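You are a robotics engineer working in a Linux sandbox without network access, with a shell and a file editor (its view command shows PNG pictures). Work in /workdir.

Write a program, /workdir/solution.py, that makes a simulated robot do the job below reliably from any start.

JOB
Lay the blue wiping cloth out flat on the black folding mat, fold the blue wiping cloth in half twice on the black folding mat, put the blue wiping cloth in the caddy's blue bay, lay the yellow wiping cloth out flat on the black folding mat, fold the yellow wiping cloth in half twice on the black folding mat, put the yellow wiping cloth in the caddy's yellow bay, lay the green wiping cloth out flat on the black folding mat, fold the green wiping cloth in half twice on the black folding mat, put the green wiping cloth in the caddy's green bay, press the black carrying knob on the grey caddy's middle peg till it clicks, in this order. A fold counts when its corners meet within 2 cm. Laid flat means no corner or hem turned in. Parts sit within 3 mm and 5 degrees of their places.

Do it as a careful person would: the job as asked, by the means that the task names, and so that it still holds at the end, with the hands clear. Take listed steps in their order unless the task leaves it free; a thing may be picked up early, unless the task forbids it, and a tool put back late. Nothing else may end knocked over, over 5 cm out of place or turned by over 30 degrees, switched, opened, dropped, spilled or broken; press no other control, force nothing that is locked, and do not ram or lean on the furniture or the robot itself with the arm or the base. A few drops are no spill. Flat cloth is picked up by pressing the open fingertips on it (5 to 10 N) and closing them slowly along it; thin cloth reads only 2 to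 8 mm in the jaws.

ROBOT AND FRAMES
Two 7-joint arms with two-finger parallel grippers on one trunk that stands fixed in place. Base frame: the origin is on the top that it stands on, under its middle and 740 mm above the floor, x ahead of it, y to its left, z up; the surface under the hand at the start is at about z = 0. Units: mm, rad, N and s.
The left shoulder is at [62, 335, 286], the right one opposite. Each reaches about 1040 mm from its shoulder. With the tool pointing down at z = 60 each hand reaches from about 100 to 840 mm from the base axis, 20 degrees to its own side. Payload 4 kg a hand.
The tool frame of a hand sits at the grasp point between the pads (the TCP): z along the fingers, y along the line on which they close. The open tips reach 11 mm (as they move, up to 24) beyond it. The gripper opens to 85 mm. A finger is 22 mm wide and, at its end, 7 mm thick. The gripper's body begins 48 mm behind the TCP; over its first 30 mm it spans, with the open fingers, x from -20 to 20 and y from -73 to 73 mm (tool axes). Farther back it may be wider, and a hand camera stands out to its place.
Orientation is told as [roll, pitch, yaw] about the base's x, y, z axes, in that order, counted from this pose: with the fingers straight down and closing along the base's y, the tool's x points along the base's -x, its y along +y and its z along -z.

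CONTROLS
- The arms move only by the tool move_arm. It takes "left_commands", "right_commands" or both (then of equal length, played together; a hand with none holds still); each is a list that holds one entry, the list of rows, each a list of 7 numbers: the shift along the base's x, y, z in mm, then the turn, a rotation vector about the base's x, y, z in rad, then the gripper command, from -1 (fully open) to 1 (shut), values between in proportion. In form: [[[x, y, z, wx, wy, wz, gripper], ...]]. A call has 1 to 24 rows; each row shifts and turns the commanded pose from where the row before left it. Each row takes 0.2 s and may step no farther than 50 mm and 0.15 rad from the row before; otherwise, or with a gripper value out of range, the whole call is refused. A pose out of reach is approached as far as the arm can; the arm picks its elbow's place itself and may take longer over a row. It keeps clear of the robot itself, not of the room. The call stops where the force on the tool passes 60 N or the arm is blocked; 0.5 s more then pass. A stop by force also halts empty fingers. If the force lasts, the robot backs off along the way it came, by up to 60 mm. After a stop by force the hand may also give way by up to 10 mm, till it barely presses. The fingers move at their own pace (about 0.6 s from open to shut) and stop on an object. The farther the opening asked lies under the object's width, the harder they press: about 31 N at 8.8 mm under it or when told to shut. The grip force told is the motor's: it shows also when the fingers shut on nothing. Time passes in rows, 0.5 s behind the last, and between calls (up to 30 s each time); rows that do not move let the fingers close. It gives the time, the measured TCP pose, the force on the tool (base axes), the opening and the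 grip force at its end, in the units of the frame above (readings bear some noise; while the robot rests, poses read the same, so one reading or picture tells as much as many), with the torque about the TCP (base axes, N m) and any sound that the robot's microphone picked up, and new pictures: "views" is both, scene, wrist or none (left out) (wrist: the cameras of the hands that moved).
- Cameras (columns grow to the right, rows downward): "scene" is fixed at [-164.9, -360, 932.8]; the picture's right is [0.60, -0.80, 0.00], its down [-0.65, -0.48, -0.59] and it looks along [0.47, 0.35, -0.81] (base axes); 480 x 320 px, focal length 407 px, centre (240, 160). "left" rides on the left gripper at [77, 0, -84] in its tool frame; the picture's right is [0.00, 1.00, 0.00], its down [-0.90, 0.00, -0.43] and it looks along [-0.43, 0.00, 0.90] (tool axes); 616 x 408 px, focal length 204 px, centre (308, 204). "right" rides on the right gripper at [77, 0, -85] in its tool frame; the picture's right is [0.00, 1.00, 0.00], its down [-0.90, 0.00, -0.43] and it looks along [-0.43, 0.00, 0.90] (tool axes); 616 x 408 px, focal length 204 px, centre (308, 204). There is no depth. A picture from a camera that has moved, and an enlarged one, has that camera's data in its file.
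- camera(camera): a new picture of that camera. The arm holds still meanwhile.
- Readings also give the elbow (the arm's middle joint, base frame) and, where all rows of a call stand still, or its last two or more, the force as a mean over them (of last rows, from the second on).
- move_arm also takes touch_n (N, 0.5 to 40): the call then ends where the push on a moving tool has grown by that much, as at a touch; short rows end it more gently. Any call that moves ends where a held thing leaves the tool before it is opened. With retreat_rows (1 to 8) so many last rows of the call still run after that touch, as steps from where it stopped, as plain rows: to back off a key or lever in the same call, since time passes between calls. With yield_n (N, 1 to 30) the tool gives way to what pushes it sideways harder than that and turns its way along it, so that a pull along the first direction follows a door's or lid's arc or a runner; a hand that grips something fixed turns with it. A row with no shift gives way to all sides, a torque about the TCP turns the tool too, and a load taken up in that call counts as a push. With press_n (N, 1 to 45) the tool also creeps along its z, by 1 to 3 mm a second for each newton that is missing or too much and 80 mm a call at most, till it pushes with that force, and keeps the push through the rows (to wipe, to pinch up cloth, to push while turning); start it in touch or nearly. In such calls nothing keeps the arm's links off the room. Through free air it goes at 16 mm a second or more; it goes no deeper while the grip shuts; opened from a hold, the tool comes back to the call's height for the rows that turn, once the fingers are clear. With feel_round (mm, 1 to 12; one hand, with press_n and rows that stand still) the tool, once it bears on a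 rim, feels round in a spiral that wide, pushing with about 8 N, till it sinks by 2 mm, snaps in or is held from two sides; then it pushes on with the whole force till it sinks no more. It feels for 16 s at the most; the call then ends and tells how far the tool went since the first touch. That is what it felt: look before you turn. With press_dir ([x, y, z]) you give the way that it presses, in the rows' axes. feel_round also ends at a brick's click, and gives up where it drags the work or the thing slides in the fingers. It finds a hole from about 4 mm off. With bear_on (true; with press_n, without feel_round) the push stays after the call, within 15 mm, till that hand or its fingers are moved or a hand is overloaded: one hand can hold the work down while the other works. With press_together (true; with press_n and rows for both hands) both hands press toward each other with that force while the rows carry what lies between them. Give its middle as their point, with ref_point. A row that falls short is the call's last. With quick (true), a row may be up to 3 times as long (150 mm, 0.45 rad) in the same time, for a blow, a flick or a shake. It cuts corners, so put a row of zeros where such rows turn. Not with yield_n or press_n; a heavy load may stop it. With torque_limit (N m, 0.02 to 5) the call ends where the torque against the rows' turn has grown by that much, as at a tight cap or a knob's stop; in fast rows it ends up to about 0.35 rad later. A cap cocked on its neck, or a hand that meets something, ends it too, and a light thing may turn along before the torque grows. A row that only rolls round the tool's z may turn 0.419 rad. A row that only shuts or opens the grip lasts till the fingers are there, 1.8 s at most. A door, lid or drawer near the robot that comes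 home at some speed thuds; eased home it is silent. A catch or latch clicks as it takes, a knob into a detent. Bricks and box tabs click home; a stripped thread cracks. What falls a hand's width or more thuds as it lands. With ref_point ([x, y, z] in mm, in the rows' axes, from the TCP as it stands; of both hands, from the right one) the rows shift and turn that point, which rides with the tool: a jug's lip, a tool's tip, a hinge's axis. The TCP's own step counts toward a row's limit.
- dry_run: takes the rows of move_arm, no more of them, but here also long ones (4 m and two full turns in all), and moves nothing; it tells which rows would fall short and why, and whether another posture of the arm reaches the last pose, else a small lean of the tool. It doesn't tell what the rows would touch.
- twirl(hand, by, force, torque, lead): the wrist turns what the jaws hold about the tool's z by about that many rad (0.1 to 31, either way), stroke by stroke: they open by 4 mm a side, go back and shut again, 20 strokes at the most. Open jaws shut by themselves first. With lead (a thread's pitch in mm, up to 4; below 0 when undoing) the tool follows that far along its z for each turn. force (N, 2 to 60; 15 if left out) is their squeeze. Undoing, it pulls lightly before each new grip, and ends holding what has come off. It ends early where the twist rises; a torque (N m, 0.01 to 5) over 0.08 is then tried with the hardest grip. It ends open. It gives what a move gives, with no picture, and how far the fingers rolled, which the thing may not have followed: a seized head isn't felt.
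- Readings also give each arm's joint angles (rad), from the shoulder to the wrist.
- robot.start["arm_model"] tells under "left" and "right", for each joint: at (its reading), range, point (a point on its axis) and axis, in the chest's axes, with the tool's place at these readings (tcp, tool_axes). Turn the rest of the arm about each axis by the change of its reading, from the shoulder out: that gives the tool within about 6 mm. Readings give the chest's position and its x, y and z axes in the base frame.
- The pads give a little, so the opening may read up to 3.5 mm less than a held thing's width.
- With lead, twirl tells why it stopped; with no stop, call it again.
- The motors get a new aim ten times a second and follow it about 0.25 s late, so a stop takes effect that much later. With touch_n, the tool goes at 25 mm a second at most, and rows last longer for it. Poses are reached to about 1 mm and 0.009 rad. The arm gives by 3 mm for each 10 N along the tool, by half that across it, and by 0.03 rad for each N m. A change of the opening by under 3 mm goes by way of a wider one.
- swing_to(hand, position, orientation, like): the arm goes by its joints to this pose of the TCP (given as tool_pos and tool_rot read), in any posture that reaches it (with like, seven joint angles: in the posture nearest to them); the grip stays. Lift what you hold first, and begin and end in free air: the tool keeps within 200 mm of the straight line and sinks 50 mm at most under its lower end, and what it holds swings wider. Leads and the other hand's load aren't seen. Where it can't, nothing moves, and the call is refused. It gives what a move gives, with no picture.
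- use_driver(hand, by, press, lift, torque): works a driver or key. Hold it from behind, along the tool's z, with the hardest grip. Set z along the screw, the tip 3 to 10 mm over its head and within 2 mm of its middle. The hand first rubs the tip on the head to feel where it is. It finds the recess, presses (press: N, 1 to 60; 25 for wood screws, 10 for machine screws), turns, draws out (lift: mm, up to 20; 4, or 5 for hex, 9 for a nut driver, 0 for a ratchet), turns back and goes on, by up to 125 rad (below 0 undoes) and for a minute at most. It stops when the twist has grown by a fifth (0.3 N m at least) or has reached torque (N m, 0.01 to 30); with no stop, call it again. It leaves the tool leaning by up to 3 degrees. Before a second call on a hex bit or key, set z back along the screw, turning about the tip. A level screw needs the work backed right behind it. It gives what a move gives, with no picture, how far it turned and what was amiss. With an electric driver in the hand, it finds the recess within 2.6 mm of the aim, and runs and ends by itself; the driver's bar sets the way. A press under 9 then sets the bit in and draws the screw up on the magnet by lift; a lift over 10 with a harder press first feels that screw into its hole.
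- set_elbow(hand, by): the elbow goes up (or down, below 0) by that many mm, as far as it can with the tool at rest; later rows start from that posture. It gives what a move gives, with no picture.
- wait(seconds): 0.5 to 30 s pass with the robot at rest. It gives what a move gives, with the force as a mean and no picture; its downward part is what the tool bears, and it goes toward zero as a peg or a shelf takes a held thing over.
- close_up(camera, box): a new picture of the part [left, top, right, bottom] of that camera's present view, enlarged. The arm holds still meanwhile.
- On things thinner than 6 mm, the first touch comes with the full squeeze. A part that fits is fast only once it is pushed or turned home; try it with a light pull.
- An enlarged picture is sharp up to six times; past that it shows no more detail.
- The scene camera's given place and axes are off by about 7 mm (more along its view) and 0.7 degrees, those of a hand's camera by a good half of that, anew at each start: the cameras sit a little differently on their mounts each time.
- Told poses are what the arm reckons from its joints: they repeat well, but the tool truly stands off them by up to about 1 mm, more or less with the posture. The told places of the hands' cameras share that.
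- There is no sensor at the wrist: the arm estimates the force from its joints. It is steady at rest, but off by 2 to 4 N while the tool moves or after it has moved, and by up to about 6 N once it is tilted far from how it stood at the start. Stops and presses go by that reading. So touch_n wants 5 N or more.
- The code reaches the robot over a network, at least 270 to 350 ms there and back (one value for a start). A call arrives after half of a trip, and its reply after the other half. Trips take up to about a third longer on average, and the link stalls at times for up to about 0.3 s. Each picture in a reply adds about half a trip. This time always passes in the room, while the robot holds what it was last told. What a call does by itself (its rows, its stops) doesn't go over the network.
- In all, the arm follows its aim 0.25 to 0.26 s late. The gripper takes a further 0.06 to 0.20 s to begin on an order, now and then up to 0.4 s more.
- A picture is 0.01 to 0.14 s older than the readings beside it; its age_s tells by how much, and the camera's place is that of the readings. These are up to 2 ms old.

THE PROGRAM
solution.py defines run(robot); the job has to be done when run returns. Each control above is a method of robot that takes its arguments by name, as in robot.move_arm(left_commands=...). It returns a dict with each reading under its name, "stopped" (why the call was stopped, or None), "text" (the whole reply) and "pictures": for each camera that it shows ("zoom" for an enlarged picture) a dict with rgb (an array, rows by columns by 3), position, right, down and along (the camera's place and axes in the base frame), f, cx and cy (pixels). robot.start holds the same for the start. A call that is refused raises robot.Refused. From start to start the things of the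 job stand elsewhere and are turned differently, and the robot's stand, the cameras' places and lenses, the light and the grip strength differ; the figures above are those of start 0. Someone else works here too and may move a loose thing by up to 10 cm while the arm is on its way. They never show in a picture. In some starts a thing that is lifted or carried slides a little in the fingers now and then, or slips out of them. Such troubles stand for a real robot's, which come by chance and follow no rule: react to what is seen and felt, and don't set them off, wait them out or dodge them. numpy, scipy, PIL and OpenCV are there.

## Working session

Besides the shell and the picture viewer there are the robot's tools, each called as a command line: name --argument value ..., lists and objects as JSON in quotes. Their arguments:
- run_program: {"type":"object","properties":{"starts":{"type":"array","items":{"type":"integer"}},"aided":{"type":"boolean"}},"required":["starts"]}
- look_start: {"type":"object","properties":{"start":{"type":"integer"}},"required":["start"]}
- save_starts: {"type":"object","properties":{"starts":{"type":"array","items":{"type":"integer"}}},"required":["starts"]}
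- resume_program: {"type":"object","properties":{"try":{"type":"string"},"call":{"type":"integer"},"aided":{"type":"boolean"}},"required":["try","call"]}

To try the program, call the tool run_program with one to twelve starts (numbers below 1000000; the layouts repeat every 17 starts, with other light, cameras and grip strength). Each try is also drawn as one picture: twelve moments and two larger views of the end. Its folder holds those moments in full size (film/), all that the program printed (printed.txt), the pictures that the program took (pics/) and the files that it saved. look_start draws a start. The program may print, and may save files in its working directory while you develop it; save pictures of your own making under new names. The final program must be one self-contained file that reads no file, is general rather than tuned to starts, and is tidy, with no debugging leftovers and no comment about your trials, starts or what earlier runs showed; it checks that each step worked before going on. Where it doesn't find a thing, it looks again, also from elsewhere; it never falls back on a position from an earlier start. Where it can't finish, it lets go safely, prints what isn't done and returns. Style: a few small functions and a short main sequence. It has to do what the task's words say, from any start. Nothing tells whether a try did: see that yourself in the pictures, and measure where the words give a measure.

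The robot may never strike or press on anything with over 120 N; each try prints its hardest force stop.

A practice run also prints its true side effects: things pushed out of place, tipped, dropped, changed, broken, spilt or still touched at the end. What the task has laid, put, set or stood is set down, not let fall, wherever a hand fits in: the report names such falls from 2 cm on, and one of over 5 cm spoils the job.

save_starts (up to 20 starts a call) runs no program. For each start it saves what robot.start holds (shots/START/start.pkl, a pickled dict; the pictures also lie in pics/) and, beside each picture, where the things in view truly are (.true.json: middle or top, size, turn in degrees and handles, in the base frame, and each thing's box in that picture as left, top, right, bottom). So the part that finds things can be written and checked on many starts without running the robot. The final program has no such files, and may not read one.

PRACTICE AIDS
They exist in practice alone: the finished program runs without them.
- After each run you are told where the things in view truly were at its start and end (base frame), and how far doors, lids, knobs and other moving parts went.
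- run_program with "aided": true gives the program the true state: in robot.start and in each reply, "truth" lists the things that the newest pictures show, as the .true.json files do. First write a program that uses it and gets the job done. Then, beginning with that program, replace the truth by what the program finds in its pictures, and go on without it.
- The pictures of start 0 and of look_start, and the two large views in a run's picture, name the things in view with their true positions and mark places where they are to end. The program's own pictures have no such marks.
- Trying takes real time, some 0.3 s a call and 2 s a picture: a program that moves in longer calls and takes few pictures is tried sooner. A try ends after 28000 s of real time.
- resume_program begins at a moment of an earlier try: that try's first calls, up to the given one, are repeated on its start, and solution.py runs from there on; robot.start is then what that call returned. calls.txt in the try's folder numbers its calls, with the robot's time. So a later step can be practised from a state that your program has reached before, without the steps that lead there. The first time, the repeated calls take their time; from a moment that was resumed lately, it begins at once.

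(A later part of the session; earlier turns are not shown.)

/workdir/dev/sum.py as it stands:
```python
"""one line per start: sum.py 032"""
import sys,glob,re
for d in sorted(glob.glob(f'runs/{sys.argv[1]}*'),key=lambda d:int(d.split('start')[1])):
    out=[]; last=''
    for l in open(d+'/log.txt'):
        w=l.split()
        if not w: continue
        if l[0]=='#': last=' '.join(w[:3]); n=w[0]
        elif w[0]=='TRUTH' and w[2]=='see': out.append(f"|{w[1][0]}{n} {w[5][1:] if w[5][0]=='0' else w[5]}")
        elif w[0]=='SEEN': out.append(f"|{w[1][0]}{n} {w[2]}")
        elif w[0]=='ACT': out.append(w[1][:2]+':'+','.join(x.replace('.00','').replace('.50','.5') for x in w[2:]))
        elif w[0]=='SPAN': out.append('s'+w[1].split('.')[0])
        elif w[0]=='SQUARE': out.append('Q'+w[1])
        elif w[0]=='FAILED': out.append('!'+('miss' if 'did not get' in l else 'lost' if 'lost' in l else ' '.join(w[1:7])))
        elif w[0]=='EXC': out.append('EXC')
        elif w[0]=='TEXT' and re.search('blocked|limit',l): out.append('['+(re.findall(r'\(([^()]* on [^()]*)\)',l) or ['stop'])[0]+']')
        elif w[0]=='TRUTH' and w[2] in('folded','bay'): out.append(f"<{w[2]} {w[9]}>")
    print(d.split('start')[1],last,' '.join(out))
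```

run_program --starts '[0,1,2,3,4,6,7,12,13,14,15,16]' --aided true

```text
start 0: the program ran to its end; ended at 814 s after 298 calls; force stops 0; side effects: none; picture: runs/034_start0/film.png
truly, at the start (base frame, mm): blue wiping cloth middle [311.0, -80.0, 17.0], its own corners [[380.0, 11.0, 3.0], [357.0, -106.0, 3.0], [292.0, -200.0, 23.0], [257.0, -50.0, 3.0]], 40% lying open; black folding mat top [360.0, -95.0, 2.0], turned -90.0 degrees; caddy's blue bay top [278.0, 166.0, 4.0], turned -90.0 degrees; yellow wiping cloth middle [267.0, -376.0, 16.0], its own corners [[228.0, -382.0, 1.0], [260.0, -469.0, 2.0], [338.0, -311.0, 1.0], [189.0, -277.0, 3.0]], 41% lying open; caddy's yellow bay top [278.0, 331.0, 4.0], turned -90.0 degrees; green wiping cloth middle [505.0, -386.0, 14.0], its own corners [[393.0, -314.0, 1.0], [535.0, -343.0, 1.0], [596.0, -387.0, 1.0], [523.0, -507.0, 7.0]], 40% lying open; caddy's green bay top [443.0, 166.0, 4.0], turned -90.0 degrees; black carrying knob middle [510.0, 359.0, 29.0], turned -4.0 degrees; hand paste tin middle [670.0, -260.0, 30.0], turned -90.0 degrees; hairnet box middle [670.0, -460.0, 35.0], turned -87.0 degrees; glove box middle [670.0, 140.0, 30.0], turned -93.0 degrees; grey caddy middle [360.0, 248.0, 27.0], turned -90.0 degrees; swab box middle [670.0, -70.0, 23.0], turned -91.0 degrees
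truly, at the end (base frame, mm): blue wiping cloth middle [346.0, -98.0, 10.0], its own corners [[313.0, -98.0, 8.0], [271.0, -144.0, 24.0], [267.0, -170.0, 5.0], [321.0, -139.0, 22.0]], 29% lying open; black folding mat top [360.0, -95.0, 2.0], turned -90.0 degrees; caddy's blue bay top [277.0, 165.0, 4.0], turned -90.0 degrees; yellow wiping cloth middle [267.0, -376.0, 16.0], its own corners [[228.0, -382.0, 1.0], [260.0, -469.0, 2.0], [338.0, -311.0, 1.0], [189.0, -277.0, 3.0]], 41% lying open; caddy's yellow bay top [277.0, 330.0, 4.0], turned -90.0 degrees; green wiping cloth middle [505.0, -386.0, 14.0], its own corners [[393.0, -314.0, 1.0], [535.0, -343.0, 1.0], [596.0, -387.0, 1.0], [523.0, -507.0, 7.0]], 40% lying open; caddy's green bay top [442.0, 165.0, 4.0], turned -90.0 degrees; black carrying knob middle [510.0, 359.0, 29.0], turned -4.0 degrees; grey caddy middle [360.0, 248.0, 27.0], turned -90.0 degrees; glove box middle [670.0, 140.0, 30.0], turned -93.0 degrees; swab box middle [670.0, -70.0, 23.0], turned -91.0 degrees

start 1: the program ran to its end; ended at 822 s after 304 calls; force stops 0; side effects: none; picture: runs/034_start1/film.png
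truly, at the start (base frame, mm): blue wiping cloth middle [320.0, -89.0, 16.0], its own corners [[371.0, 7.0, 3.0], [373.0, -112.0, 3.0], [341.0, -197.0, 3.0], [272.0, -44.0, 3.0]], 39% lying open; black folding mat top [360.0, -95.0, 2.0], turned -90.0 degrees; caddy's blue bay top [278.0, 165.0, 4.0], turned -90.0 degrees; yellow wiping cloth middle [267.0, -334.0, 15.0], its own corners [[207.0, -348.0, 19.0], [225.0, -423.0, 1.0], [404.0, -295.0, 3.0], [227.0, -215.0, 5.0]], 47% lying open; caddy's yellow bay top [278.0, 330.0, 4.0], turned -90.0 degrees; green wiping cloth middle [524.0, -372.0, 15.0], its own corners [[413.0, -299.0, 1.0], [554.0, -318.0, 1.0], [620.0, -348.0, 1.0], [540.0, -496.0, 4.0]], 41% lying open; caddy's green bay top [443.0, 165.0, 4.0], turned -90.0 degrees; black carrying knob middle [480.0, 316.0, 29.0], turned -41.0 degrees; hand paste tin middle [670.0, -260.0, 30.0], turned -90.0 degrees; glove box middle [670.0, 140.0, 30.0], turned -93.0 degrees; grey caddy middle [360.0, 248.0, 27.0], turned -90.0 degrees; swab box middle [670.0, -70.0, 23.0], turned -91.0 degrees; hairnet box middle [670.0, -460.0, 35.0], turned -87.0 degrees
truly, at the end (base frame, mm): blue wiping cloth middle [366.0, -91.0, 13.0], its own corners [[327.0, -122.0, 18.0], [311.0, -130.0, 8.0], [324.0, -177.0, 3.0], [299.0, -123.0, 7.0]], 27% lying open; black folding mat top [360.0, -95.0, 2.0], turned -90.0 degrees; caddy's blue bay top [278.0, 165.0, 4.0], turned -90.0 degrees; yellow wiping cloth middle [267.0, -334.0, 15.0], its own corners [[207.0, -348.0, 19.0], [225.0, -423.0, 1.0], [404.0, -295.0, 3.0], [227.0, -215.0, 5.0]], 47% lying open; caddy's yellow bay top [278.0, 330.0, 4.0], turned -90.0 degrees; green wiping cloth middle [524.0, -372.0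, 15.0], its own corners [[413.0, -299.0, 1.0], [554.0, -318.0, 1.0], [620.0, -348.0, 1.0], [540.0, -496.0, 4.0]], 41% lying open; caddy's green bay top [443.0, 165.0, 4.0], turned -90.0 degrees; black carrying knob middle [480.0, 316.0, 29.0], turned -41.0 degrees; grey caddy middle [360.0, 248.0, 27.0], turned -90.0 degrees; glove box middle [670.0, 140.0, 30.0], turned -93.0 degrees; swab box middle [670.0, -70.0, 23.0], turned -91.0 degrees

start 2: the program ran to its end; ended at 801 s after 290 calls; force stops 0; side effects: none; picture: runs/034_start2/film.png
truly, at the start (base frame, mm): blue wiping cloth middle [280.0, -46.0, 16.0], its own corners [[321.0, 49.0, 3.0], [348.0, -71.0, 3.0], [271.0, -175.0, 3.0], [228.0, -1.0, 3.0]], 44% lying open; black folding mat top [310.0, -95.0, 2.0], turned -90.0 degrees; caddy's blue bay top [228.0, 165.0, 4.0], turned -90.0 degrees; yellow wiping cloth middle [206.0, -341.0, 14.0], its own corners [[164.0, -367.0, 1.0], [208.0, -448.0, 1.0], [286.0, -234.0, 3.0], [117.0, -258.0, 1.0]], 42% lying open; caddy's yellow bay top [228.0, 330.0, 4.0], turned -90.0 degrees; green wiping cloth middle [438.0, -369.0, 21.0], its own corners [[358.0, -324.0, 1.0], [479.0, -340.0, 1.0], [525.0, -390.0, 1.0], [451.0, -471.0, 9.0]], 28% lying open; caddy's green bay top [393.0, 165.0, 4.0], turned -90.0 degrees; black carrying knob middle [403.0, 284.0, 29.0], turned 61.0 degrees; hairnet box middle [620.0, -460.0, 35.0], turned -87.0 degrees; hand paste tin middle [620.0, -260.0, 30.0], turned -90.0 degrees; glove box middle [620.0, 140.0, 30.0], turned -93.0 degrees; swab box middle [620.0, -70.0, 23.0], turned -91.0 degrees; grey caddy middle [310.0, 248.0, 27.0], turned -90.0 degrees
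truly, at the end (base frame, mm): blue wiping cloth middle [287.0, -96.0, 10.0], its own corners [[410.0, -141.0, 3.0], [213.0, -201.0, 11.0], [286.0, -6.0, 3.0], [302.0, 16.0, 3.0]], 55% lying open; black folding mat top [310.0, -95.0, 2.0], turned -90.0 degrees; caddy's blue bay top [228.0, 165.0, 4.0], turned -90.0 degrees; yellow wiping cloth middle [207.0, -341.0, 13.0], its own corners [[164.0, -367.0, 1.0], [209.0, -448.0, 1.0], [305.0, -234.0, 5.0], [117.0, -258.0, 1.0]], 45% lying open; caddy's yellow bay top [228.0, 330.0, 4.0], turned -90.0 degrees; green wiping cloth middle [438.0, -369.0, 21.0], its own corners [[358.0, -324.0, 1.0], [479.0, -340.0, 1.0], [525.0, -390.0, 1.0], [451.0, -471.0, 9.0]], 28% lying open; caddy's green bay top [393.0, 165.0, 4.0], turned -90.0 degrees; black carrying knob middle [403.0, 284.0, 29.0], turned 61.0 degrees; grey caddy middle [310.0, 248.0, 27.0], turned -90.0 degrees; glove box middle [620.0, 140.0, 30.0], turned -93.0 degrees; swab box middle [620.0, -70.0, 23.0], turned -91.0 degrees

start 3: the program ran to its end; ended at 804 s after 336 calls; force stops 0; side effects: none; picture: runs/034_start3/film.png
truly, at the start (base frame, mm): blue wiping cloth middle [322.0, -119.0, 16.0], its own corners [[384.0, -26.0, 3.0], [365.0, -140.0, 3.0], [355.0, -238.0, 11.0], [269.0, -97.0, 3.0]], 41% lying open; black folding mat top [360.0, -95.0, 2.0], turned -90.0 degrees; caddy's blue bay top [278.0, 165.0, 4.0], turned -90.0 degrees; yellow wiping cloth middle [280.0, -384.0, 17.0], its own corners [[225.0, -385.0, 19.0], [236.0, -473.0, 1.0], [383.0, -318.0, 1.0], [223.0, -278.0, 1.0]], 41% lying open; caddy's yellow bay top [278.0, 330.0, 4.0], turned -90.0 degrees; green wiping cloth middle [486.0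, -381.0, 21.0], its own corners [[454.0, -296.0, 1.0], [549.0, -347.0, 1.0], [562.0, -432.0, 1.0], [461.0, -483.0, 9.0]], 29% lying open; caddy's green bay top [443.0, 165.0, 4.0], turned -90.0 degrees; black carrying knob middle [442.0, 233.0, 29.0], turned 84.0 degrees; glove box middle [670.0, 140.0, 30.0], turned -93.0 degrees; swab box middle [670.0, -70.0, 23.0], turned -91.0 degrees; hand paste tin middle [670.0, -260.0, 30.0], turned -90.0 degrees; hairnet box middle [670.0, -460.0, 35.0], turned -87.0 degrees; grey caddy middle [360.0, 248.0, 27.0], turned -90.0 degrees
truly, at the end (base frame, mm): blue wiping cloth middle [371.0, -73.0, 4.0], its own corners [[252.0, 39.0, 6.0], [464.0, 20.0, 3.0], [488.0, -186.0, 3.0], [253.0, -197.0, 3.0]], 91% lying open; black folding mat top [360.0, -95.0, 2.0], turned -90.0 degrees; caddy's blue bay top [278.0, 165.0, 4.0], turned -90.0 degrees; yellow wiping cloth middle [280.0, -384.0, 17.0], its own corners [[225.0, -385.0, 19.0], [236.0, -473.0, 1.0], [383.0, -318.0, 1.0], [223.0, -278.0, 1.0]], 41% lying open; caddy's yellow bay top [278.0, 330.0, 4.0], turned -90.0 degrees; green wiping cloth middle [486.0, -381.0, 21.0], its own corners [[454.0, -296.0, 1.0], [549.0, -347.0, 1.0], [562.0, -432.0, 1.0], [461.0, -483.0, 9.0]], 29% lying open; caddy's green bay top [443.0, 165.0, 4.0], turned -90.0 degrees; black carrying knob middle [442.0, 233.0, 29.0], turned 84.0 degrees; grey caddy middle [360.0, 248.0, 27.0], turned -90.0 degrees; glove box middle [670.0, 140.0, 30.0], turned -93.0 degrees; swab box middle [670.0, -70.0, 23.0], turned -91.0 degrees

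start 4: the program ran to its end; ended at 832 s after 316 calls; force stops 0; side effects: none; picture: runs/034_start4/film.png
truly, at the start (base frame, mm): blue wiping cloth middle [321.0, -76.0, 17.0], its own corners [[392.0, 8.0, 3.0], [364.0, -102.0, 3.0], [343.0, -204.0, 13.0], [273.0, -27.0, 3.0]], 40% lying open; black folding mat top [360.0, -95.0, 2.0], turned -90.0 degrees; caddy's blue bay top [278.0, 165.0, 4.0], turned -90.0 degrees; yellow wiping cloth middle [217.0, -337.0, 19.0], its own corners [[188.0, -364.0, 1.0], [214.0, -433.0, 18.0], [307.0, -278.0, 1.0], [160.0, -270.0, 3.0]], 32% lying open; caddy's yellow bay top [278.0, 330.0, 4.0], turned -90.0 degrees; green wiping cloth middle [513.0, -357.0, 15.0], its own corners [[385.0, -339.0, 1.0], [531.0, -296.0, 1.0], [593.0, -326.0, 1.0], [586.0, -456.0, 8.0]], 40% lying open; caddy's green bay top [443.0, 165.0, 4.0], turned -90.0 degrees; black carrying knob middle [472.0, 371.0, 29.0], turned -171.0 degrees; hairnet box middle [670.0, -460.0, 35.0], turned -87.0 degrees; hand paste tin middle [670.0, -260.0, 30.0], turned -90.0 degrees; glove box middle [670.0, 140.0, 30.0], turned -93.0 degrees; swab box middle [670.0, -70.0, 23.0], turned -91.0 degrees; grey caddy middle [360.0, 248.0, 27.0], turned -90.0 degrees
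truly, at the end (base frame, mm): blue wiping cloth middle [335.0, -90.0, 16.0], its own corners [[334.0, -178.0, 3.0], [308.0, -146.0, 16.0], [380.0, -107.0, 4.0], [264.0, -82.0, 3.0]], 28% lying open; black folding mat top [360.0, -95.0, 2.0], turned -90.0 degrees; caddy's blue bay top [278.0, 165.0, 4.0], turned -90.0 degrees; yellow wiping cloth middle [217.0, -337.0, 19.0], its own corners [[188.0, -364.0, 1.0], [214.0, -433.0, 18.0], [307.0, -278.0, 1.0], [160.0, -270.0, 3.0]], 32% lying open; caddy's yellow bay top [278.0, 330.0, 4.0], turned -90.0 degrees; green wiping cloth middle [513.0, -357.0, 15.0], its own corners [[385.0, -339.0, 1.0], [531.0, -296.0, 1.0], [593.0, -326.0, 1.0], [586.0, -456.0, 8.0]], 40% lying open; caddy's green bay top [443.0, 165.0, 4.0], turned -90.0 degrees; black carrying knob middle [472.0, 371.0, 29.0], turned -171.0 degrees; grey caddy middle [360.0, 248.0, 27.0], turned -90.0 degrees; glove box middle [670.0, 140.0, 30.0], turned -93.0 degrees; swab box middle [670.0, -70.0, 23.0], turned -91.0 degrees

start 6: the program ran to its end; ended at 845 s after 326 calls; force stops 0; side effects: none; picture: runs/034_start6/film.png
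truly, at the start (base frame, mm): blue wiping cloth middle [374.0, -57.0, 20.0], its own corners [[415.0, 31.0, 3.0], [406.0, -72.0, 3.0], [375.0, -175.0, 3.0], [318.0, -11.0, 22.0]], 32% lying open; black folding mat top [360.0, -95.0, 2.0], turned -90.0 degrees; caddy's blue bay top [278.0, 165.0, 4.0], turned -90.0 degrees; yellow wiping cloth middle [275.0, -389.0, 15.0], its own corners [[225.0, -398.0, 25.0], [237.0, -458.0, 1.0], [407.0, -368.0, 4.0], [226.0, -275.0, 5.0]], 43% lying open; caddy's yellow bay top [278.0, 330.0, 4.0], turned -90.0 degrees; green wiping cloth middle [492.0, -421.0, 14.0], its own corners [[391.0, -338.0, 1.0], [535.0, -395.0, 1.0], [592.0, -435.0, 1.0], [520.0, -530.0, 7.0]], 40% lying open; caddy's green bay top [443.0, 165.0, 4.0], turned -90.0 degrees; black carrying knob middle [474.0, 357.0, 29.0], turned -14.0 degrees; grey caddy middle [360.0, 248.0, 27.0], turned -90.0 degrees; glove box middle [670.0, 140.0, 30.0], turned -93.0 degrees; hand paste tin middle [670.0, -260.0, 30.0], turned -90.0 degrees; hairnet box middle [670.0, -460.0, 35.0], turned -87.0 degrees; swab box middle [670.0, -70.0, 23.0], turned -91.0 degrees
truly, at the end (base frame, mm): blue wiping cloth middle [431.0, -83.0, 9.0], its own corners [[366.0, 49.0, 8.0], [381.0, 13.0, 6.0], [418.0, -219.0, 9.0], [386.0, -159.0, 3.0]], 46% lying open; black folding mat top [360.0, -95.0, 2.0], turned -90.0 degrees; caddy's blue bay top [278.0, 165.0, 4.0], turned -90.0 degrees; yellow wiping cloth middle [275.0, -389.0, 15.0], its own corners [[225.0, -398.0, 25.0], [237.0, -458.0, 1.0], [407.0, -368.0, 4.0], [226.0, -275.0, 5.0]], 43% lying open; caddy's yellow bay top [278.0, 330.0, 4.0], turned -90.0 degrees; green wiping cloth middle [492.0, -421.0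, 14.0], its own corners [[391.0, -338.0, 1.0], [535.0, -395.0, 1.0], [592.0, -435.0, 1.0], [520.0, -530.0, 7.0]], 40% lying open; caddy's green bay top [443.0, 165.0, 4.0], turned -90.0 degrees; black carrying knob middle [474.0, 357.0, 29.0], turned -14.0 degrees; grey caddy middle [360.0, 248.0, 27.0], turned -90.0 degrees; glove box middle [670.0, 140.0, 30.0], turned -93.0 degrees; swab box middle [670.0, -70.0, 23.0], turned -91.0 degrees

start 7: the program ran to its end; ended at 809 s after 312 calls; force stops 0; side effects: none; picture: runs/034_start7/film.png
truly, at the start (base frame, mm): blue wiping cloth middle [342.0, -68.0, 16.0], its own corners [[394.0, 14.0, 3.0], [400.0, -107.0, 4.0], [337.0, -195.0, 3.0], [310.0, -10.0, 3.0]], 41% lying open; black folding mat top [360.0, -95.0, 2.0], turned -90.0 degrees; caddy's blue bay top [278.0, 166.0, 4.0], turned -90.0 degrees; yellow wiping cloth middle [242.0, -366.0, 15.0], its own corners [[189.0, -378.0, 14.0], [237.0, -451.0, 1.0], [284.0, -270.0, 1.0], [160.0, -277.0, 1.0]], 39% lying open; caddy's yellow bay top [278.0, 331.0, 4.0], turned -90.0 degrees; green wiping cloth middle [507.0, -389.0, 16.0], its own corners [[386.0, -335.0, 3.0], [544.0, -330.0, 1.0], [587.0, -367.0, 1.0], [547.0, -503.0, 7.0]], 39% lying open; caddy's green bay top [443.0, 166.0, 4.0], turned -90.0 degrees; black carrying knob middle [475.0, 313.0, 29.0], turned -21.0 degrees; glove box middle [670.0, 140.0, 30.0], turned -93.0 degrees; swab box middle [670.0, -70.0, 23.0], turned -91.0 degrees; grey caddy middle [360.0, 248.0, 27.0], turned -90.0 degrees; hand paste tin middle [670.0, -260.0, 30.0], turned -90.0 degrees
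truly, at the end (base frame, mm): blue wiping cloth middle [358.0, -87.0, 10.0], its own corners [[311.0, -136.0, 5.0], [282.0, -124.0, 12.0], [305.0, -153.0, 6.0], [314.0, -130.0, 7.0]], 28% lying open; black folding mat top [360.0, -95.0, 2.0], turned -90.0 degrees; caddy's blue bay top [278.0, 166.0, 4.0], turned -90.0 degrees; yellow wiping cloth middle [242.0, -366.0, 15.0], its own corners [[189.0, -378.0, 14.0], [237.0, -451.0, 1.0], [284.0, -270.0, 1.0], [160.0, -277.0, 1.0]], 39% lying open; caddy's yellow bay top [278.0, 331.0, 4.0], turned -90.0 degrees; green wiping cloth middle [507.0, -389.0, 16.0], its own corners [[386.0, -335.0, 3.0], [544.0, -330.0, 1.0], [587.0, -367.0, 1.0], [547.0, -503.0, 7.0]], 39% lying open; caddy's green bay top [443.0, 166.0, 4.0], turned -90.0 degrees; black carrying knob middle [475.0, 313.0, 29.0], turned -21.0 degrees; grey caddy middle [360.0, 248.0, 27.0], turned -90.0 degrees; glove box middle [670.0, 140.0, 30.0], turned -93.0 degrees; swab box middle [670.0, -70.0, 23.0], turned -91.0 degrees

start 12: the program ran to its end; ended at 807 s after 294 calls; force stops 0; side effects: none; picture: runs/034_start12/film.png
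truly, at the start (base frame, mm): blue wiping cloth middle [322.0, -119.0, 16.0], its own corners [[384.0, -26.0, 3.0], [365.0, -140.0, 3.0], [355.0, -238.0, 11.0], [269.0, -97.0, 3.0]], 41% lying open; black folding mat top [360.0, -95.0, 2.0], turned -90.0 degrees; caddy's blue bay top [278.0, 165.0, 4.0], turned -90.0 degrees; yellow wiping cloth middle [283.0, -373.0, 12.0], its own corners [[241.0, -398.0, 8.0], [246.0, -473.0, 1.0], [379.0, -304.0, 1.0], [217.0, -260.0, 4.0]], 47% lying open; caddy's yellow bay top [278.0, 330.0, 4.0], turned -90.0 degrees; green wiping cloth middle [507.0, -407.0, 16.0], its own corners [[395.0, -330.0, 1.0], [545.0, -373.0, 1.0], [611.0, -416.0, 1.0], [503.0, -520.0, 6.0]], 39% lying open; caddy's green bay top [443.0, 165.0, 4.0], turned -90.0 degrees; black carrying knob middle [417.0, 306.0, 29.0], turned 75.0 degrees; grey caddy middle [360.0, 248.0, 27.0], turned -90.0 degrees; hairnet box middle [670.0, -460.0, 35.0], turned -87.0 degrees; glove box middle [670.0, 140.0, 30.0], turned -93.0 degrees; swab box middle [670.0, -70.0, 23.0], turned -91.0 degrees; hand paste tin middle [670.0, -260.0, 30.0], turned -90.0 degrees
truly, at the end (base frame, mm): blue wiping cloth middle [377.0, -80.0, 9.0], its own corners [[492.0, -185.0, 25.0], [277.0, -140.0, 3.0], [270.0, 30.0, 20.0], [475.0, 12.0, 25.0]], 75% lying open; black folding mat top [360.0, -95.0, 2.0], turned -90.0 degrees; caddy's blue bay top [278.0, 165.0, 4.0], turned -90.0 degrees; yellow wiping cloth middle [283.0, -373.0, 12.0], its own corners [[241.0, -398.0, 8.0], [246.0, -473.0, 1.0], [379.0, -304.0, 1.0], [217.0, -260.0, 5.0]], 47% lying open; caddy's yellow bay top [278.0, 330.0, 4.0], turned -90.0 degrees; green wiping cloth middle [507.0, -407.0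, 16.0], its own corners [[395.0, -330.0, 1.0], [545.0, -373.0, 1.0], [611.0, -416.0, 1.0], [503.0, -520.0, 6.0]], 39% lying open; caddy's green bay top [443.0, 165.0, 4.0], turned -90.0 degrees; black carrying knob middle [417.0, 306.0, 29.0], turned 75.0 degrees; grey caddy middle [360.0, 248.0, 27.0], turned -90.0 degrees; glove box middle [670.0, 140.0, 30.0], turned -93.0 degrees; swab box middle [670.0, -70.0, 23.0], turned -91.0 degrees

start 13: the program ran to its end; ended at 813 s after 296 calls; force stops 0; side effects: none; picture: runs/034_start13/film.png
truly, at the start (base frame, mm): blue wiping cloth middle [366.0, -52.0, 18.0], its own corners [[398.0, 32.0, 3.0], [431.0, -91.0, 3.0], [403.0, -107.0, 13.0], [326.0, -14.0, 3.0]], 33% lying open; black folding mat top [360.0, -95.0, 2.0], turned -90.0 degrees; caddy's blue bay top [278.0, 165.0, 4.0], turned -90.0 degrees; yellow wiping cloth middle [261.0, -361.0, 15.0], its own corners [[202.0, -364.0, 15.0], [218.0, -454.0, 1.0], [342.0, -287.0, 1.0], [216.0, -246.0, 4.0]], 41% lying open; caddy's yellow bay top [278.0, 330.0, 4.0], turned -90.0 degrees; green wiping cloth middle [476.0, -349.0, 14.0], its own corners [[403.0, -265.0, 5.0], [513.0, -309.0, 1.0], [572.0, -333.0, 1.0], [498.0, -465.0, 6.0]], 37% lying open; caddy's green bay top [443.0, 165.0, 4.0], turned -90.0 degrees; black carrying knob middle [493.0, 373.0, 29.0], turned -53.0 degrees; hairnet box middle [670.0, -460.0, 35.0], turned -87.0 degrees; hand paste tin middle [670.0, -260.0, 30.0], turned -90.0 degrees; grey caddy middle [360.0, 248.0, 27.0], turned -90.0 degrees; swab box middle [670.0, -70.0, 23.0], turned -91.0 degrees; glove box middle [670.0, 140.0, 30.0], turned -93.0 degrees
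truly, at the end (base frame, mm): blue wiping cloth middle [381.0, -96.0, 4.0], its own corners [[491.0, 9.0, 6.0], [476.0, -209.0, 20.0], [269.0, -190.0, 11.0], [311.0, -14.0, 3.0]], 84% lying open; black folding mat top [360.0, -95.0, 2.0], turned -90.0 degrees; caddy's blue bay top [278.0, 165.0, 4.0], turned -90.0 degrees; yellow wiping cloth middle [261.0, -361.0, 15.0], its own corners [[202.0, -364.0, 15.0], [218.0, -454.0, 1.0], [342.0, -287.0, 1.0], [216.0, -246.0, 4.0]], 41% lying open; caddy's yellow bay top [278.0, 330.0, 4.0], turned -90.0 degrees; green wiping cloth middle [476.0, -349.0, 14.0], its own corners [[403.0, -265.0, 5.0], [513.0, -309.0, 1.0], [572.0, -333.0, 1.0], [498.0, -465.0, 6.0]], 37% lying open; caddy's green bay top [443.0, 165.0, 4.0], turned -90.0 degrees; black carrying knob middle [493.0, 373.0, 29.0], turned -53.0 degrees; grey caddy middle [360.0, 248.0, 27.0], turned -90.0 degrees; glove box middle [670.0, 140.0, 30.0], turned -93.0 degrees; swab box middle [670.0, -70.0, 23.0], turned -91.0 degrees

start 14: the program ran to its end; ended at 819 s after 321 calls; force stops 0; side effects: none; picture: runs/034_start14/film.png
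truly, at the start (base frame, mm): blue wiping cloth middle [319.0, -78.0, 17.0], its own corners [[386.0, 1.0, 3.0], [354.0, -95.0, 3.0], [305.0, -214.0, 31.0], [276.0, -33.0, 3.0]], 40% lying open; black folding mat top [310.0, -95.0, 2.0], turned -90.0 degrees; yellow wiping cloth middle [195.0, -398.0, 15.0], its own corners [[142.0, -400.0, 20.0], [166.0, -466.0, 1.0], [321.0, -356.0, 1.0], [161.0, -288.0, 2.0]], 39% lying open; green wiping cloth middle [449.0, -397.0, 16.0], its own corners [[330.0, -329.0, 1.0], [484.0, -328.0, 1.0], [545.0, -393.0, 1.0], [457.0, -519.0, 7.0]], 41% lying open; caddy's green bay top [393.0, 165.0, 4.0], turned -90.0 degrees; black carrying knob middle [490.0, 304.0, 26.0], turned -108.0 degrees; hairnet box middle [620.0, -460.0, 35.0], turned -87.0 degrees; glove box middle [620.0, 140.0, 30.0], turned -93.0 degrees; hand paste tin middle [620.0, -260.0, 30.0], turned -90.0 degrees; grey caddy middle [310.0, 248.0, 27.0], turned -90.0 degrees; swab box middle [620.0, -70.0, 23.0], turned -91.0 degrees
truly, at the end (base frame, mm): blue wiping cloth middle [339.0, -89.0, 7.0], its own corners [[430.0, -144.0, 6.0], [426.0, -153.0, 5.0], [253.0, -149.0, 9.0], [256.0, -145.0, 8.0]], 40% lying open; black folding mat top [310.0, -95.0, 2.0], turned -90.0 degrees; caddy's blue bay top [228.0, 165.0, 4.0], turned -90.0 degrees; yellow wiping cloth middle [195.0, -398.0, 15.0], its own corners [[142.0, -400.0, 20.0], [166.0, -466.0, 1.0], [321.0, -356.0, 1.0], [161.0, -288.0, 2.0]], 39% lying open; caddy's yellow bay top [228.0, 330.0, 4.0], turned -90.0 degrees; green wiping cloth middle [449.0, -397.0, 16.0], its own corners [[330.0, -329.0, 1.0], [484.0, -328.0, 1.0], [545.0, -393.0, 1.0], [457.0, -519.0, 7.0]], 41% lying open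; caddy's green bay top [393.0, 165.0, 4.0], turned -90.0 degrees; black carrying knob middle [490.0, 304.0, 26.0], turned -108.0 degrees; grey caddy middle [310.0, 248.0, 27.0], turned -90.0 degrees; glove box middle [620.0, 140.0, 30.0], turned -93.0 degrees; swab box middle [620.0, -70.0, 23.0], turned -91.0 degrees; hand paste tin middle [620.0, -260.0, 30.0], turned -90.0 degrees

start 15: the program ran to its end; ended at 810 s after 300 calls; force stops 0; side effects: none; picture: runs/034_start15/film.png
truly, at the start (base frame, mm): blue wiping cloth middle [356.0, -57.0, 18.0], its own corners [[413.0, 34.0, 3.0], [431.0, -84.0, 3.0], [382.0, -93.0, 12.0], [320.0, -31.0, 3.0]], 34% lying open; black folding mat top [360.0, -95.0, 2.0], turned -90.0 degrees; caddy's blue bay top [278.0, 165.0, 4.0], turned -90.0 degrees; yellow wiping cloth middle [276.0, -395.0, 16.0], its own corners [[226.0, -404.0, 10.0], [245.0, -495.0, 7.0], [409.0, -354.0, 2.0], [220.0, -290.0, 1.0]], 45% lying open; caddy's yellow bay top [278.0, 330.0, 4.0], turned -90.0 degrees; green wiping cloth middle [484.0, -408.0, 18.0], its own corners [[420.0, -322.0, 20.0], [528.0, -356.0, 1.0], [576.0, -426.0, 1.0], [499.0, -522.0, 6.0]], 34% lying open; caddy's green bay top [443.0, 165.0, 4.0], turned -90.0 degrees; black carrying knob middle [409.0, 321.0, 29.0], turned 124.0 degrees; glove box middle [670.0, 140.0, 30.0], turned -93.0 degrees; swab box middle [670.0, -70.0, 23.0], turned -91.0 degrees; hairnet box middle [670.0, -460.0, 35.0], turned -87.0 degrees; hand paste tin middle [670.0, -260.0, 30.0], turned -90.0 degrees; grey caddy middle [360.0, 248.0, 27.0], turned -90.0 degrees
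truly, at the end (base frame, mm): blue wiping cloth middle [363.0, -89.0, 5.0], its own corners [[238.0, 30.0, 3.0], [470.0, 22.0, 3.0], [486.0, -216.0, 4.0], [261.0, -191.0, 21.0]], 92% lying open; black folding mat top [360.0, -95.0, 2.0], turned -90.0 degrees; caddy's blue bay top [278.0, 165.0, 4.0], turned -90.0 degrees; yellow wiping cloth middle [276.0, -395.0, 16.0], its own corners [[226.0, -404.0, 10.0], [245.0, -495.0, 7.0], [409.0, -354.0, 2.0], [220.0, -290.0, 1.0]], 45% lying open; caddy's yellow bay top [278.0, 330.0, 4.0], turned -90.0 degrees; green wiping cloth middle [484.0, -408.0, 18.0], its own corners [[420.0, -322.0, 20.0], [528.0, -356.0, 1.0], [576.0, -426.0, 1.0], [499.0, -522.0, 6.0]], 34% lying open; caddy's green bay top [443.0, 165.0, 4.0], turned -90.0 degrees; black carrying knob middle [409.0, 321.0, 29.0], turned 124.0 degrees; grey caddy middle [360.0, 248.0, 27.0], turned -90.0 degrees; glove box middle [670.0, 140.0, 30.0], turned -93.0 degrees; swab box middle [670.0, -70.0, 23.0], turned -91.0 degrees

start 16: the program ran to its end; ended at 813 s after 317 calls; force stops 0; side effects: none; picture: runs/034_start16/film.png
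truly, at the start (base frame, mm): blue wiping cloth middle [382.0, -69.0, 17.0], its own corners [[461.0, -6.0, 3.0], [442.0, -111.0, 3.0], [359.0, -199.0, 3.0], [341.0, -18.0, 3.0]], 43% lying open; black folding mat top [360.0, -95.0, 2.0], turned -90.0 degrees; caddy's blue bay top [278.0, 165.0, 4.0], turned -90.0 degrees; yellow wiping cloth middle [256.0, -346.0, 16.0], its own corners [[209.0, -352.0, 18.0], [220.0, -447.0, 1.0], [360.0, -290.0, 1.0], [189.0, -246.0, 3.0]], 41% lying open; caddy's yellow bay top [278.0, 330.0, 4.0], turned -90.0 degrees; green wiping cloth middle [494.0, -443.0, 16.0], its own corners [[365.0, -417.0, 2.0], [513.0, -388.0, 1.0], [582.0, -390.0, 1.0], [530.0, -519.0, 1.0]], 38% lying open; caddy's green bay top [443.0, 165.0, 4.0], turned -90.0 degrees; black carrying knob middle [377.0, 332.0, 29.0], turned 37.0 degrees; grey caddy middle [360.0, 248.0, 27.0], turned -90.0 degrees; hairnet box middle [670.0, -460.0, 35.0], turned -87.0 degrees; glove box middle [670.0, 140.0, 30.0], turned -93.0 degrees; hand paste tin middle [670.0, -260.0, 30.0], turned -90.0 degrees; swab box middle [670.0, -70.0, 23.0], turned -91.0 degrees
truly, at the end (base frame, mm): blue wiping cloth middle [366.0, -82.0, 4.0], its own corners [[478.0, -203.0, 5.0], [260.0, -185.0, 12.0], [244.0, 40.0, 7.0], [474.0, 39.0, 3.0]], 97% lying open; black folding mat top [360.0, -95.0, 2.0], turned -90.0 degrees; caddy's blue bay top [278.0, 165.0, 4.0], turned -90.0 degrees; yellow wiping cloth middle [256.0, -346.0, 16.0], its own corners [[209.0, -352.0, 18.0], [220.0, -447.0, 1.0], [360.0, -290.0, 1.0], [189.0, -246.0, 3.0]], 41% lying open; caddy's yellow bay top [278.0, 330.0, 4.0], turned -90.0 degrees; green wiping cloth middle [494.0, -443.0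, 16.0], its own corners [[365.0, -417.0, 2.0], [513.0, -388.0, 1.0], [582.0, -390.0, 1.0], [530.0, -519.0, 1.0]], 38% lying open; caddy's green bay top [443.0, 165.0, 4.0], turned -90.0 degrees; black carrying knob middle [377.0, 332.0, 29.0], turned 37.0 degrees; grey caddy middle [360.0, 248.0, 27.0], turned -90.0 degrees; glove box middle [670.0, 140.0, 30.0], turned -93.0 degrees; swab box middle [670.0, -70.0, 23.0], turned -91.0 degrees
```

```bash
cd /workdir; python3 dev/sum.py 034
```

```text
0 #298 [1505] t=813.6 |b#25 .40 li:5,0 s264 |b#41 .33 dr:5,-12 |b#51 .25 li:16,0 s161 |b#65 .38 li:5,-12 s181 |b#78 .46 li:5,-12 s149 |b#91 .43 dr:5,-12 |b#101 .26 dr:6,18 |b#110 .32 li:5,0 s159 |b#124 .56 li:16,0 s181 |b#138 .88 Q2 sm:18 |b#148 .87 Q3 sm:18 |b#157 .94 Q3 li:5,0 s196 |b#171 .90 Q2 sm:28 |b#181 .43 dr:5,0 |b#191 .22 dr:5,-12 |b#201 .38 li:6,18 s159 |b#216 .74 li:5,-12 s194 |b#229 .77 li:16,0 s156 |b#242 .86 Q2 sm:18 |b#253 .85 Q3 sm:18 !the blue cloth would not lie |b#263 .89 Q3 sm:28 |b#272 .93 Q4 <folded 265> fo:K,-15 <folded 85> !the fold of the blue cloth |b#298 .29
1 #304 [1556] t=821.2 |b#25 .39 li:5,0 s203 |b#39 .81 li:6,18 s198 |b#52 .90 Q2 sm:28 |b#62 .90 Q4 sm:28 |b#71 .94 Q4 sm:18 |b#80 .99 Q4 <folded 248> fo:K,-15 <folded 111> !the fold of the blue cloth |b#106 .31 dr:5,0 |b#115 .24 dr:16,0 |b#125 .22 dr:16,0 |b#134 .24 dr:16,0 |b#143 .25 dr:5,0 |b#155 .34 dr:5,-12 |b#165 .33 li:5,-12 s239 |b#178 .44 li:5,-12 s156 |b#192 .40 li:6,18 s172 |b#205 .42 li:5,0 s264 |b#220 .26 dr:5,0 |b#230 .24 dr:16,0 |b#240 .33 li:5,0 s122 |b#254 .59 li:5,-12 s170 |b#268 .87 Q4 sm:18 |b#278 .94 Q4 <folded 241> fo:K,-15 <folded 59> !the fold of the blue cloth |b#304 .27
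2 #290 [1274] t=800.1 |b#25 .44 li:6,18 s203 |b#40 .55 li:5,0 s184 |b#53 .59 li:5,-12 s177 |b#66 .64 li:5,-12 s200 |b#79 .65 li:6,18 s170 |b#92 .62 li:6,18 s178 |b#105 .54 li:5,0 s210 |b#117 .66 li:5,-12 s177 |b#131 .91 Q2 sm:18 |b#141 .86 Q3 sm:18 |b#150 .93 Q3 li:5,-12 s206 |b#164 .89 Q3 sm:18 |b#174 .85 Q3 sm:28 |b#183 .92 Q2 li:5,0 s171 |b#198 .91 Q2 sm:18 |b#209 .84 Q2 sm:18 |b#218 .92 Q3 li:16,0 s202 |b#232 .91 Q3 sm:18 |b#242 .92 Q3 sm:18 |b#251 .94 Q3 li:5,-12 s201 !the blue cloth would not lie |b#265 .91 Q2 sm:28 |b#275 .44 li:5,-12 s162 |b#290 .55
3 #336 [1181] t=803.3 |b#25 .41 li:5,0 s264 |b#41 .38 li:6,18 s155 |b#54 .82 Q4 sm:18 |b#64 .88 Q4 sm:28 |b#73 .90 Q4 sm:28 |b#82 .96 Q4 sm:28 |b#91 .94 Q4 li:16,0 s200 |b#104 .94 Q3 sm:28 |b#114 .94 Q4 sm:28 |b#123 .92 Q4 sm:28 |b#132 .95 Q3 li:6,18 s203 |b#145 .92 Q2 sm:18 |b#155 .91 Q3 sm:18 |b#164 .90 Q4 sm:28 |b#173 .91 Q4 sm:18 |b#182 .97 Q3 li:5,-12 s199 |b#195 .86 Q4 sm:18 |b#205 .93 Q3 sm:18 |b#214 .94 Q3 li:6,18 s188 |b#229 .93 li:5,0 s180 !the blue cloth would not lie |b#242 .93 Q3 sm:28 |b#252 .87 Q2 sm:28 |b#261 .92 Q2 li:5,-12 s179 |b#275 .90 Q3 sm:18 |b#285 .88 Q3 sm:18 |b#294 .92 Q3 li:5,0 s179 |b#308 .92 Q3 sm:18 |b#318 .89 Q4 sm:18 |b#327 .94 Q4 sm:18 |b#336 .91
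4 #316 [1358] t=830.9 |b#25 .40 li:5,-12 !lost |b#38 .45 li:5,-12 s136 |b#51 .62 li:16,0 s209 |b#65 .96 Q3 sm:28 |b#75 1.00 Q4 <folded 245> fo:K,0 <folded 29> !truly uneven |b#101 .28 dr:6,18 !lost |b#109 .29 dr:6,18 |b#119 .20 dr:5,0 |b#128 .30 li:16,0 s218 |b#142 .38 li:6,18 !lost |b#154 .40 li:5,-12 !lost |b#166 .39 li:5,0 s193 |b#180 .40 li:6,18 s177 |b#193 .50 li:16,0 s201 |b#207 .58 li:6,18 s176 |b#220 .88 Q3 sm:28 |b#231 .91 Q3 sm:28 |b#240 .88 Q4 sm:18 |b#249 .92 Q4 sm:28 |b#258 .94 Q4 li:5,-12 s197 |b#271 .93 Q3 sm:28 |b#281 .90 Q4 sm:28 |b#290 .97 Q4 <folded 238> fo:M,84,12,-15 <folded 118> !the fold of the blue cloth |b#316 .28
6 #326 [1405] t=844.0 |b#25 .32 li:5,-12 s227 |b#40 .71 li:16,0 s190 |b#53 .86 Q4 sm:18 |b#63 .99 Q4 sm:28 |b#72 .97 Q4 <folded 255> fo:K,-15 <folded 44> !the fold of the blue cloth |b#98 .29 dr:5,0 |b#107 .45 li:5,-12 s234 |b#123 .44 li:5,-12 s188 |b#136 .45 li:5,0 s190 |b#150 .67 li:5,0 s192 |b#164 .87 Q4 sm:18 |b#174 .95 Q4 sm:28 |b#183 .93 Q4 sm:28 |b#192 .92 Q4 sm:18 |b#201 .89 Q4 li:5,0 s193 |b#214 .91 Q3 sm:28 |b#224 .90 Q2 sm:18 |b#233 .88 Q2 li:5,0 s194 |b#248 .84 Q2 sm:18 |b#258 .84 Q3 sm:18 |b#267 .92 Q3 li:6,18 s200 |b#280 .92 Q2 sm:18 |b#290 .94 Q4 <folded 254> fo:M,84,25,-15 !lost |b#312 .38 li:5,-12 s214 |b#326 .46
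7 #312 [1194] t=807.9 |b#25 .41 li:5,-12 s214 |b#40 .71 li:16,0 s173 |b#53 .95 Q4 sm:18 |b#64 1.00 Q4 <folded 248> fo:K,0 <folded 95> !the fold of the blue cloth |b#90 .29 li:16,0 s229 |b#104 .30 li:16,0 s186 |b#117 .43 li:16,0 s197 |b#130 .94 Q3 sm:28 |b#140 .92 Q3 sm:28 |b#149 .96 Q4 sm:28 |b#158 .96 Q3 li:6,18 s204 |b#171 .91 Q2 sm:18 |b#181 .91 Q3 sm:18 |b#190 .97 Q3 li:5,0 s201 |b#203 .95 Q3 sm:28 |b#213 .93 Q3 sm:18 |b#222 .96 Q3 li:5,0 !lost |b#235 .93 Q3 sm:18 |b#245 .92 Q3 sm:18 |b#254 .97 Q3 li:16,0 s202 |b#267 .95 Q4 sm:28 |b#277 .96 Q3 sm:28 |b#286 .97 Q4 <folded 245> fo:K,0 <folded 37> !truly uneven |b#312 .28
12 #294 [1520] t=806.3 |b#25 .41 li:16,0 !lost |b#36 .45 li:6,18 s264 !lost |b#53 .33 li:5,0 s264 |b#68 .34 li:5,0 s203 |b#82 .25 dr:16,0 |b#92 .20 dr:6,18 |b#101 .23 dr:6,18 |b#110 .35 li:16,0 s160 |b#124 .68 li:16,0 s191 |b#136 .85 Q2 sm:18 |b#146 .84 li:16,0 s154 |b#161 .86 Q1 li:6,18 s177 |b#175 .87 Q2 sm:28 |b#185 .87 Q4 sm:28 |b#194 .95 Q4 <folded 245> fo:M,60,12,-15 <folded 161> !the fold of the blue cloth |b#220 .31 dr:16,0 |b#229 .23 dr:6,18 |b#238 .29 dr:5,0 |b#248 .21 dr:5,-12 |b#258 .24 dr:6,18 |b#267 .24 li:5,-12 s216 |b#280 .63 li:16,0 s182 |b#294 .75
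13 #296 [1390] t=812.1 |b#25 .33 dr:16,0 |b#34 .37 li:16,0 s203 |b#48 .47 li:6,18 s188 |b#62 .87 Q3 sm:18 |b#72 .97 Q4 <folded 244> fo:M,84,12,-15 <folded 44> !truly uneven |b#98 .25 dr:16,0 |b#107 .24 dr:6,18 |b#117 .41 li:16,0 s149 |b#131 .51 li:16,0 s227 |b#145 .57 li:5,-12 s163 |b#159 .50 li:5,0 s148 |b#172 .87 Q2 sm:18 |b#183 .86 Q4 sm:28 |b#192 .91 Q3 li:5,-12 s198 |b#205 .93 Q3 sm:18 |b#215 .85 Q2 sm:18 |b#224 .91 Q2 li:6,18 s178 |b#238 .91 Q2 sm:28 |b#248 .83 Q2 sm:18 |b#257 .88 Q2 li:16,0 s154 |b#272 .92 li:16,0 s157 |b#285 .92 Q2 sm:18 |b#296 .84
14 #321 [1296] t=818.6 |b#25 .40 li:16,0 s194 |b#40 .76 Q4 sm:28 |b#51 .96 Q4 <folded 251> fo:K,0 <folded 135> !the fold of the blue cloth |b#77 .30 dr:6,18 |b#87 .23 dr:6,18 |b#96 .29 li:16,0 s154 |b#109 .32 dr:16,0 |b#119 .46 li:16,0 s145 |b#133 .61 li:16,0 s180 |b#146 .83 Q4 sm:18 |b#156 .90 Q3 sm:28 |b#165 .94 Q3 li:6,18 s201 |b#178 .92 Q4 sm:28 |b#188 .89 Q3 sm:28 |b#197 .93 Q3 li:5,-12 !miss |b#207 .90 Q4 sm:18 |b#217 .94 Q3 sm:28 |b#226 .94 Q3 li:5,-12 !lost |b#239 .92 Q3 sm:18 |b#249 .94 Q3 sm:18 |b#258 .96 Q3 li:5,-12 s208 |b#271 .92 Q2 sm:18 |b#281 .97 Q4 sm:28 !the blue cloth would not lie |b#291 .94 Q4 sm:18 |b#300 1.00 Q4 <folded 246> fo:M,84,25,-15 !miss |b#321 .40
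15 #300 [1284] t=809.8 |b#25 .34 li:16,0 s257 |b#42 .51 li:5,0 s188 |b#55 .87 Q3 sm:28 |b#65 1.00 Q4 <folded 245> fo:M,84,25,-15 !lost |b#87 .41 li:5,0 s198 |b#100 .49 li:6,18 s194 |b#113 .41 li:6,18 s190 |b#125 .42 li:16,0 s162 |b#138 .46 li:6,18 s207 |b#151 .83 Q4 sm:18 |b#162 .92 Q4 sm:18 |b#171 .91 Q4 sm:18 |b#180 .92 Q4 sm:28 |b#189 .92 Q4 li:16,0 s200 |b#202 .93 Q2 sm:18 |b#212 .94 Q3 sm:18 |b#221 .95 Q2 li:5,0 s194 |b#235 .91 Q3 sm:28 |b#245 .89 Q3 sm:28 |b#254 .95 Q3 li:5,-12 s199 |b#267 .94 Q2 sm:18 |b#277 .89 li:16,0 s197 |b#290 .91 Q2 sm:28 |b#300 .92
16 #317 [1117] t=812.4 |b#25 .43 li:16,0 s215 |b#40 .72 li:5,-12 s168 |b#53 .80 li:5,0 s194 |b#67 .95 Q3 sm:18 |b#77 .89 Q2 sm:18 |b#86 .94 Q2 li:16,0 s197 |b#101 .93 Q3 sm:28 |b#111 .90 Q3 sm:18 |b#120 .97 Q3 li:16,0 s205 |b#133 .95 li:5,-12 !miss |b#142 .93 Q3 sm:18 |b#152 .90 Q3 sm:28 |b#161 .96 Q3 li:6,18 s207 |b#174 .93 Q2 sm:28 |b#184 .89 Q3 sm:18 |b#193 .98 li:5,-12 s206 |b#206 .94 li:16,0 s167 |b#220 .94 Q2 sm:28 |b#230 .90 Q3 sm:28 |b#239 .98 Q3 li:5,0 s203 !the blue cloth would not lie |b#252 .98 Q3 sm:18 |b#262 .97 Q3 sm:28 |b#271 .98 Q3 li:16,0 s206 |b#285 .97 Q3 sm:28 |b#295 .92 Q3 sm:18 |b#304 .97 Q3 li:16,0 s204 |b#317 .97
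```

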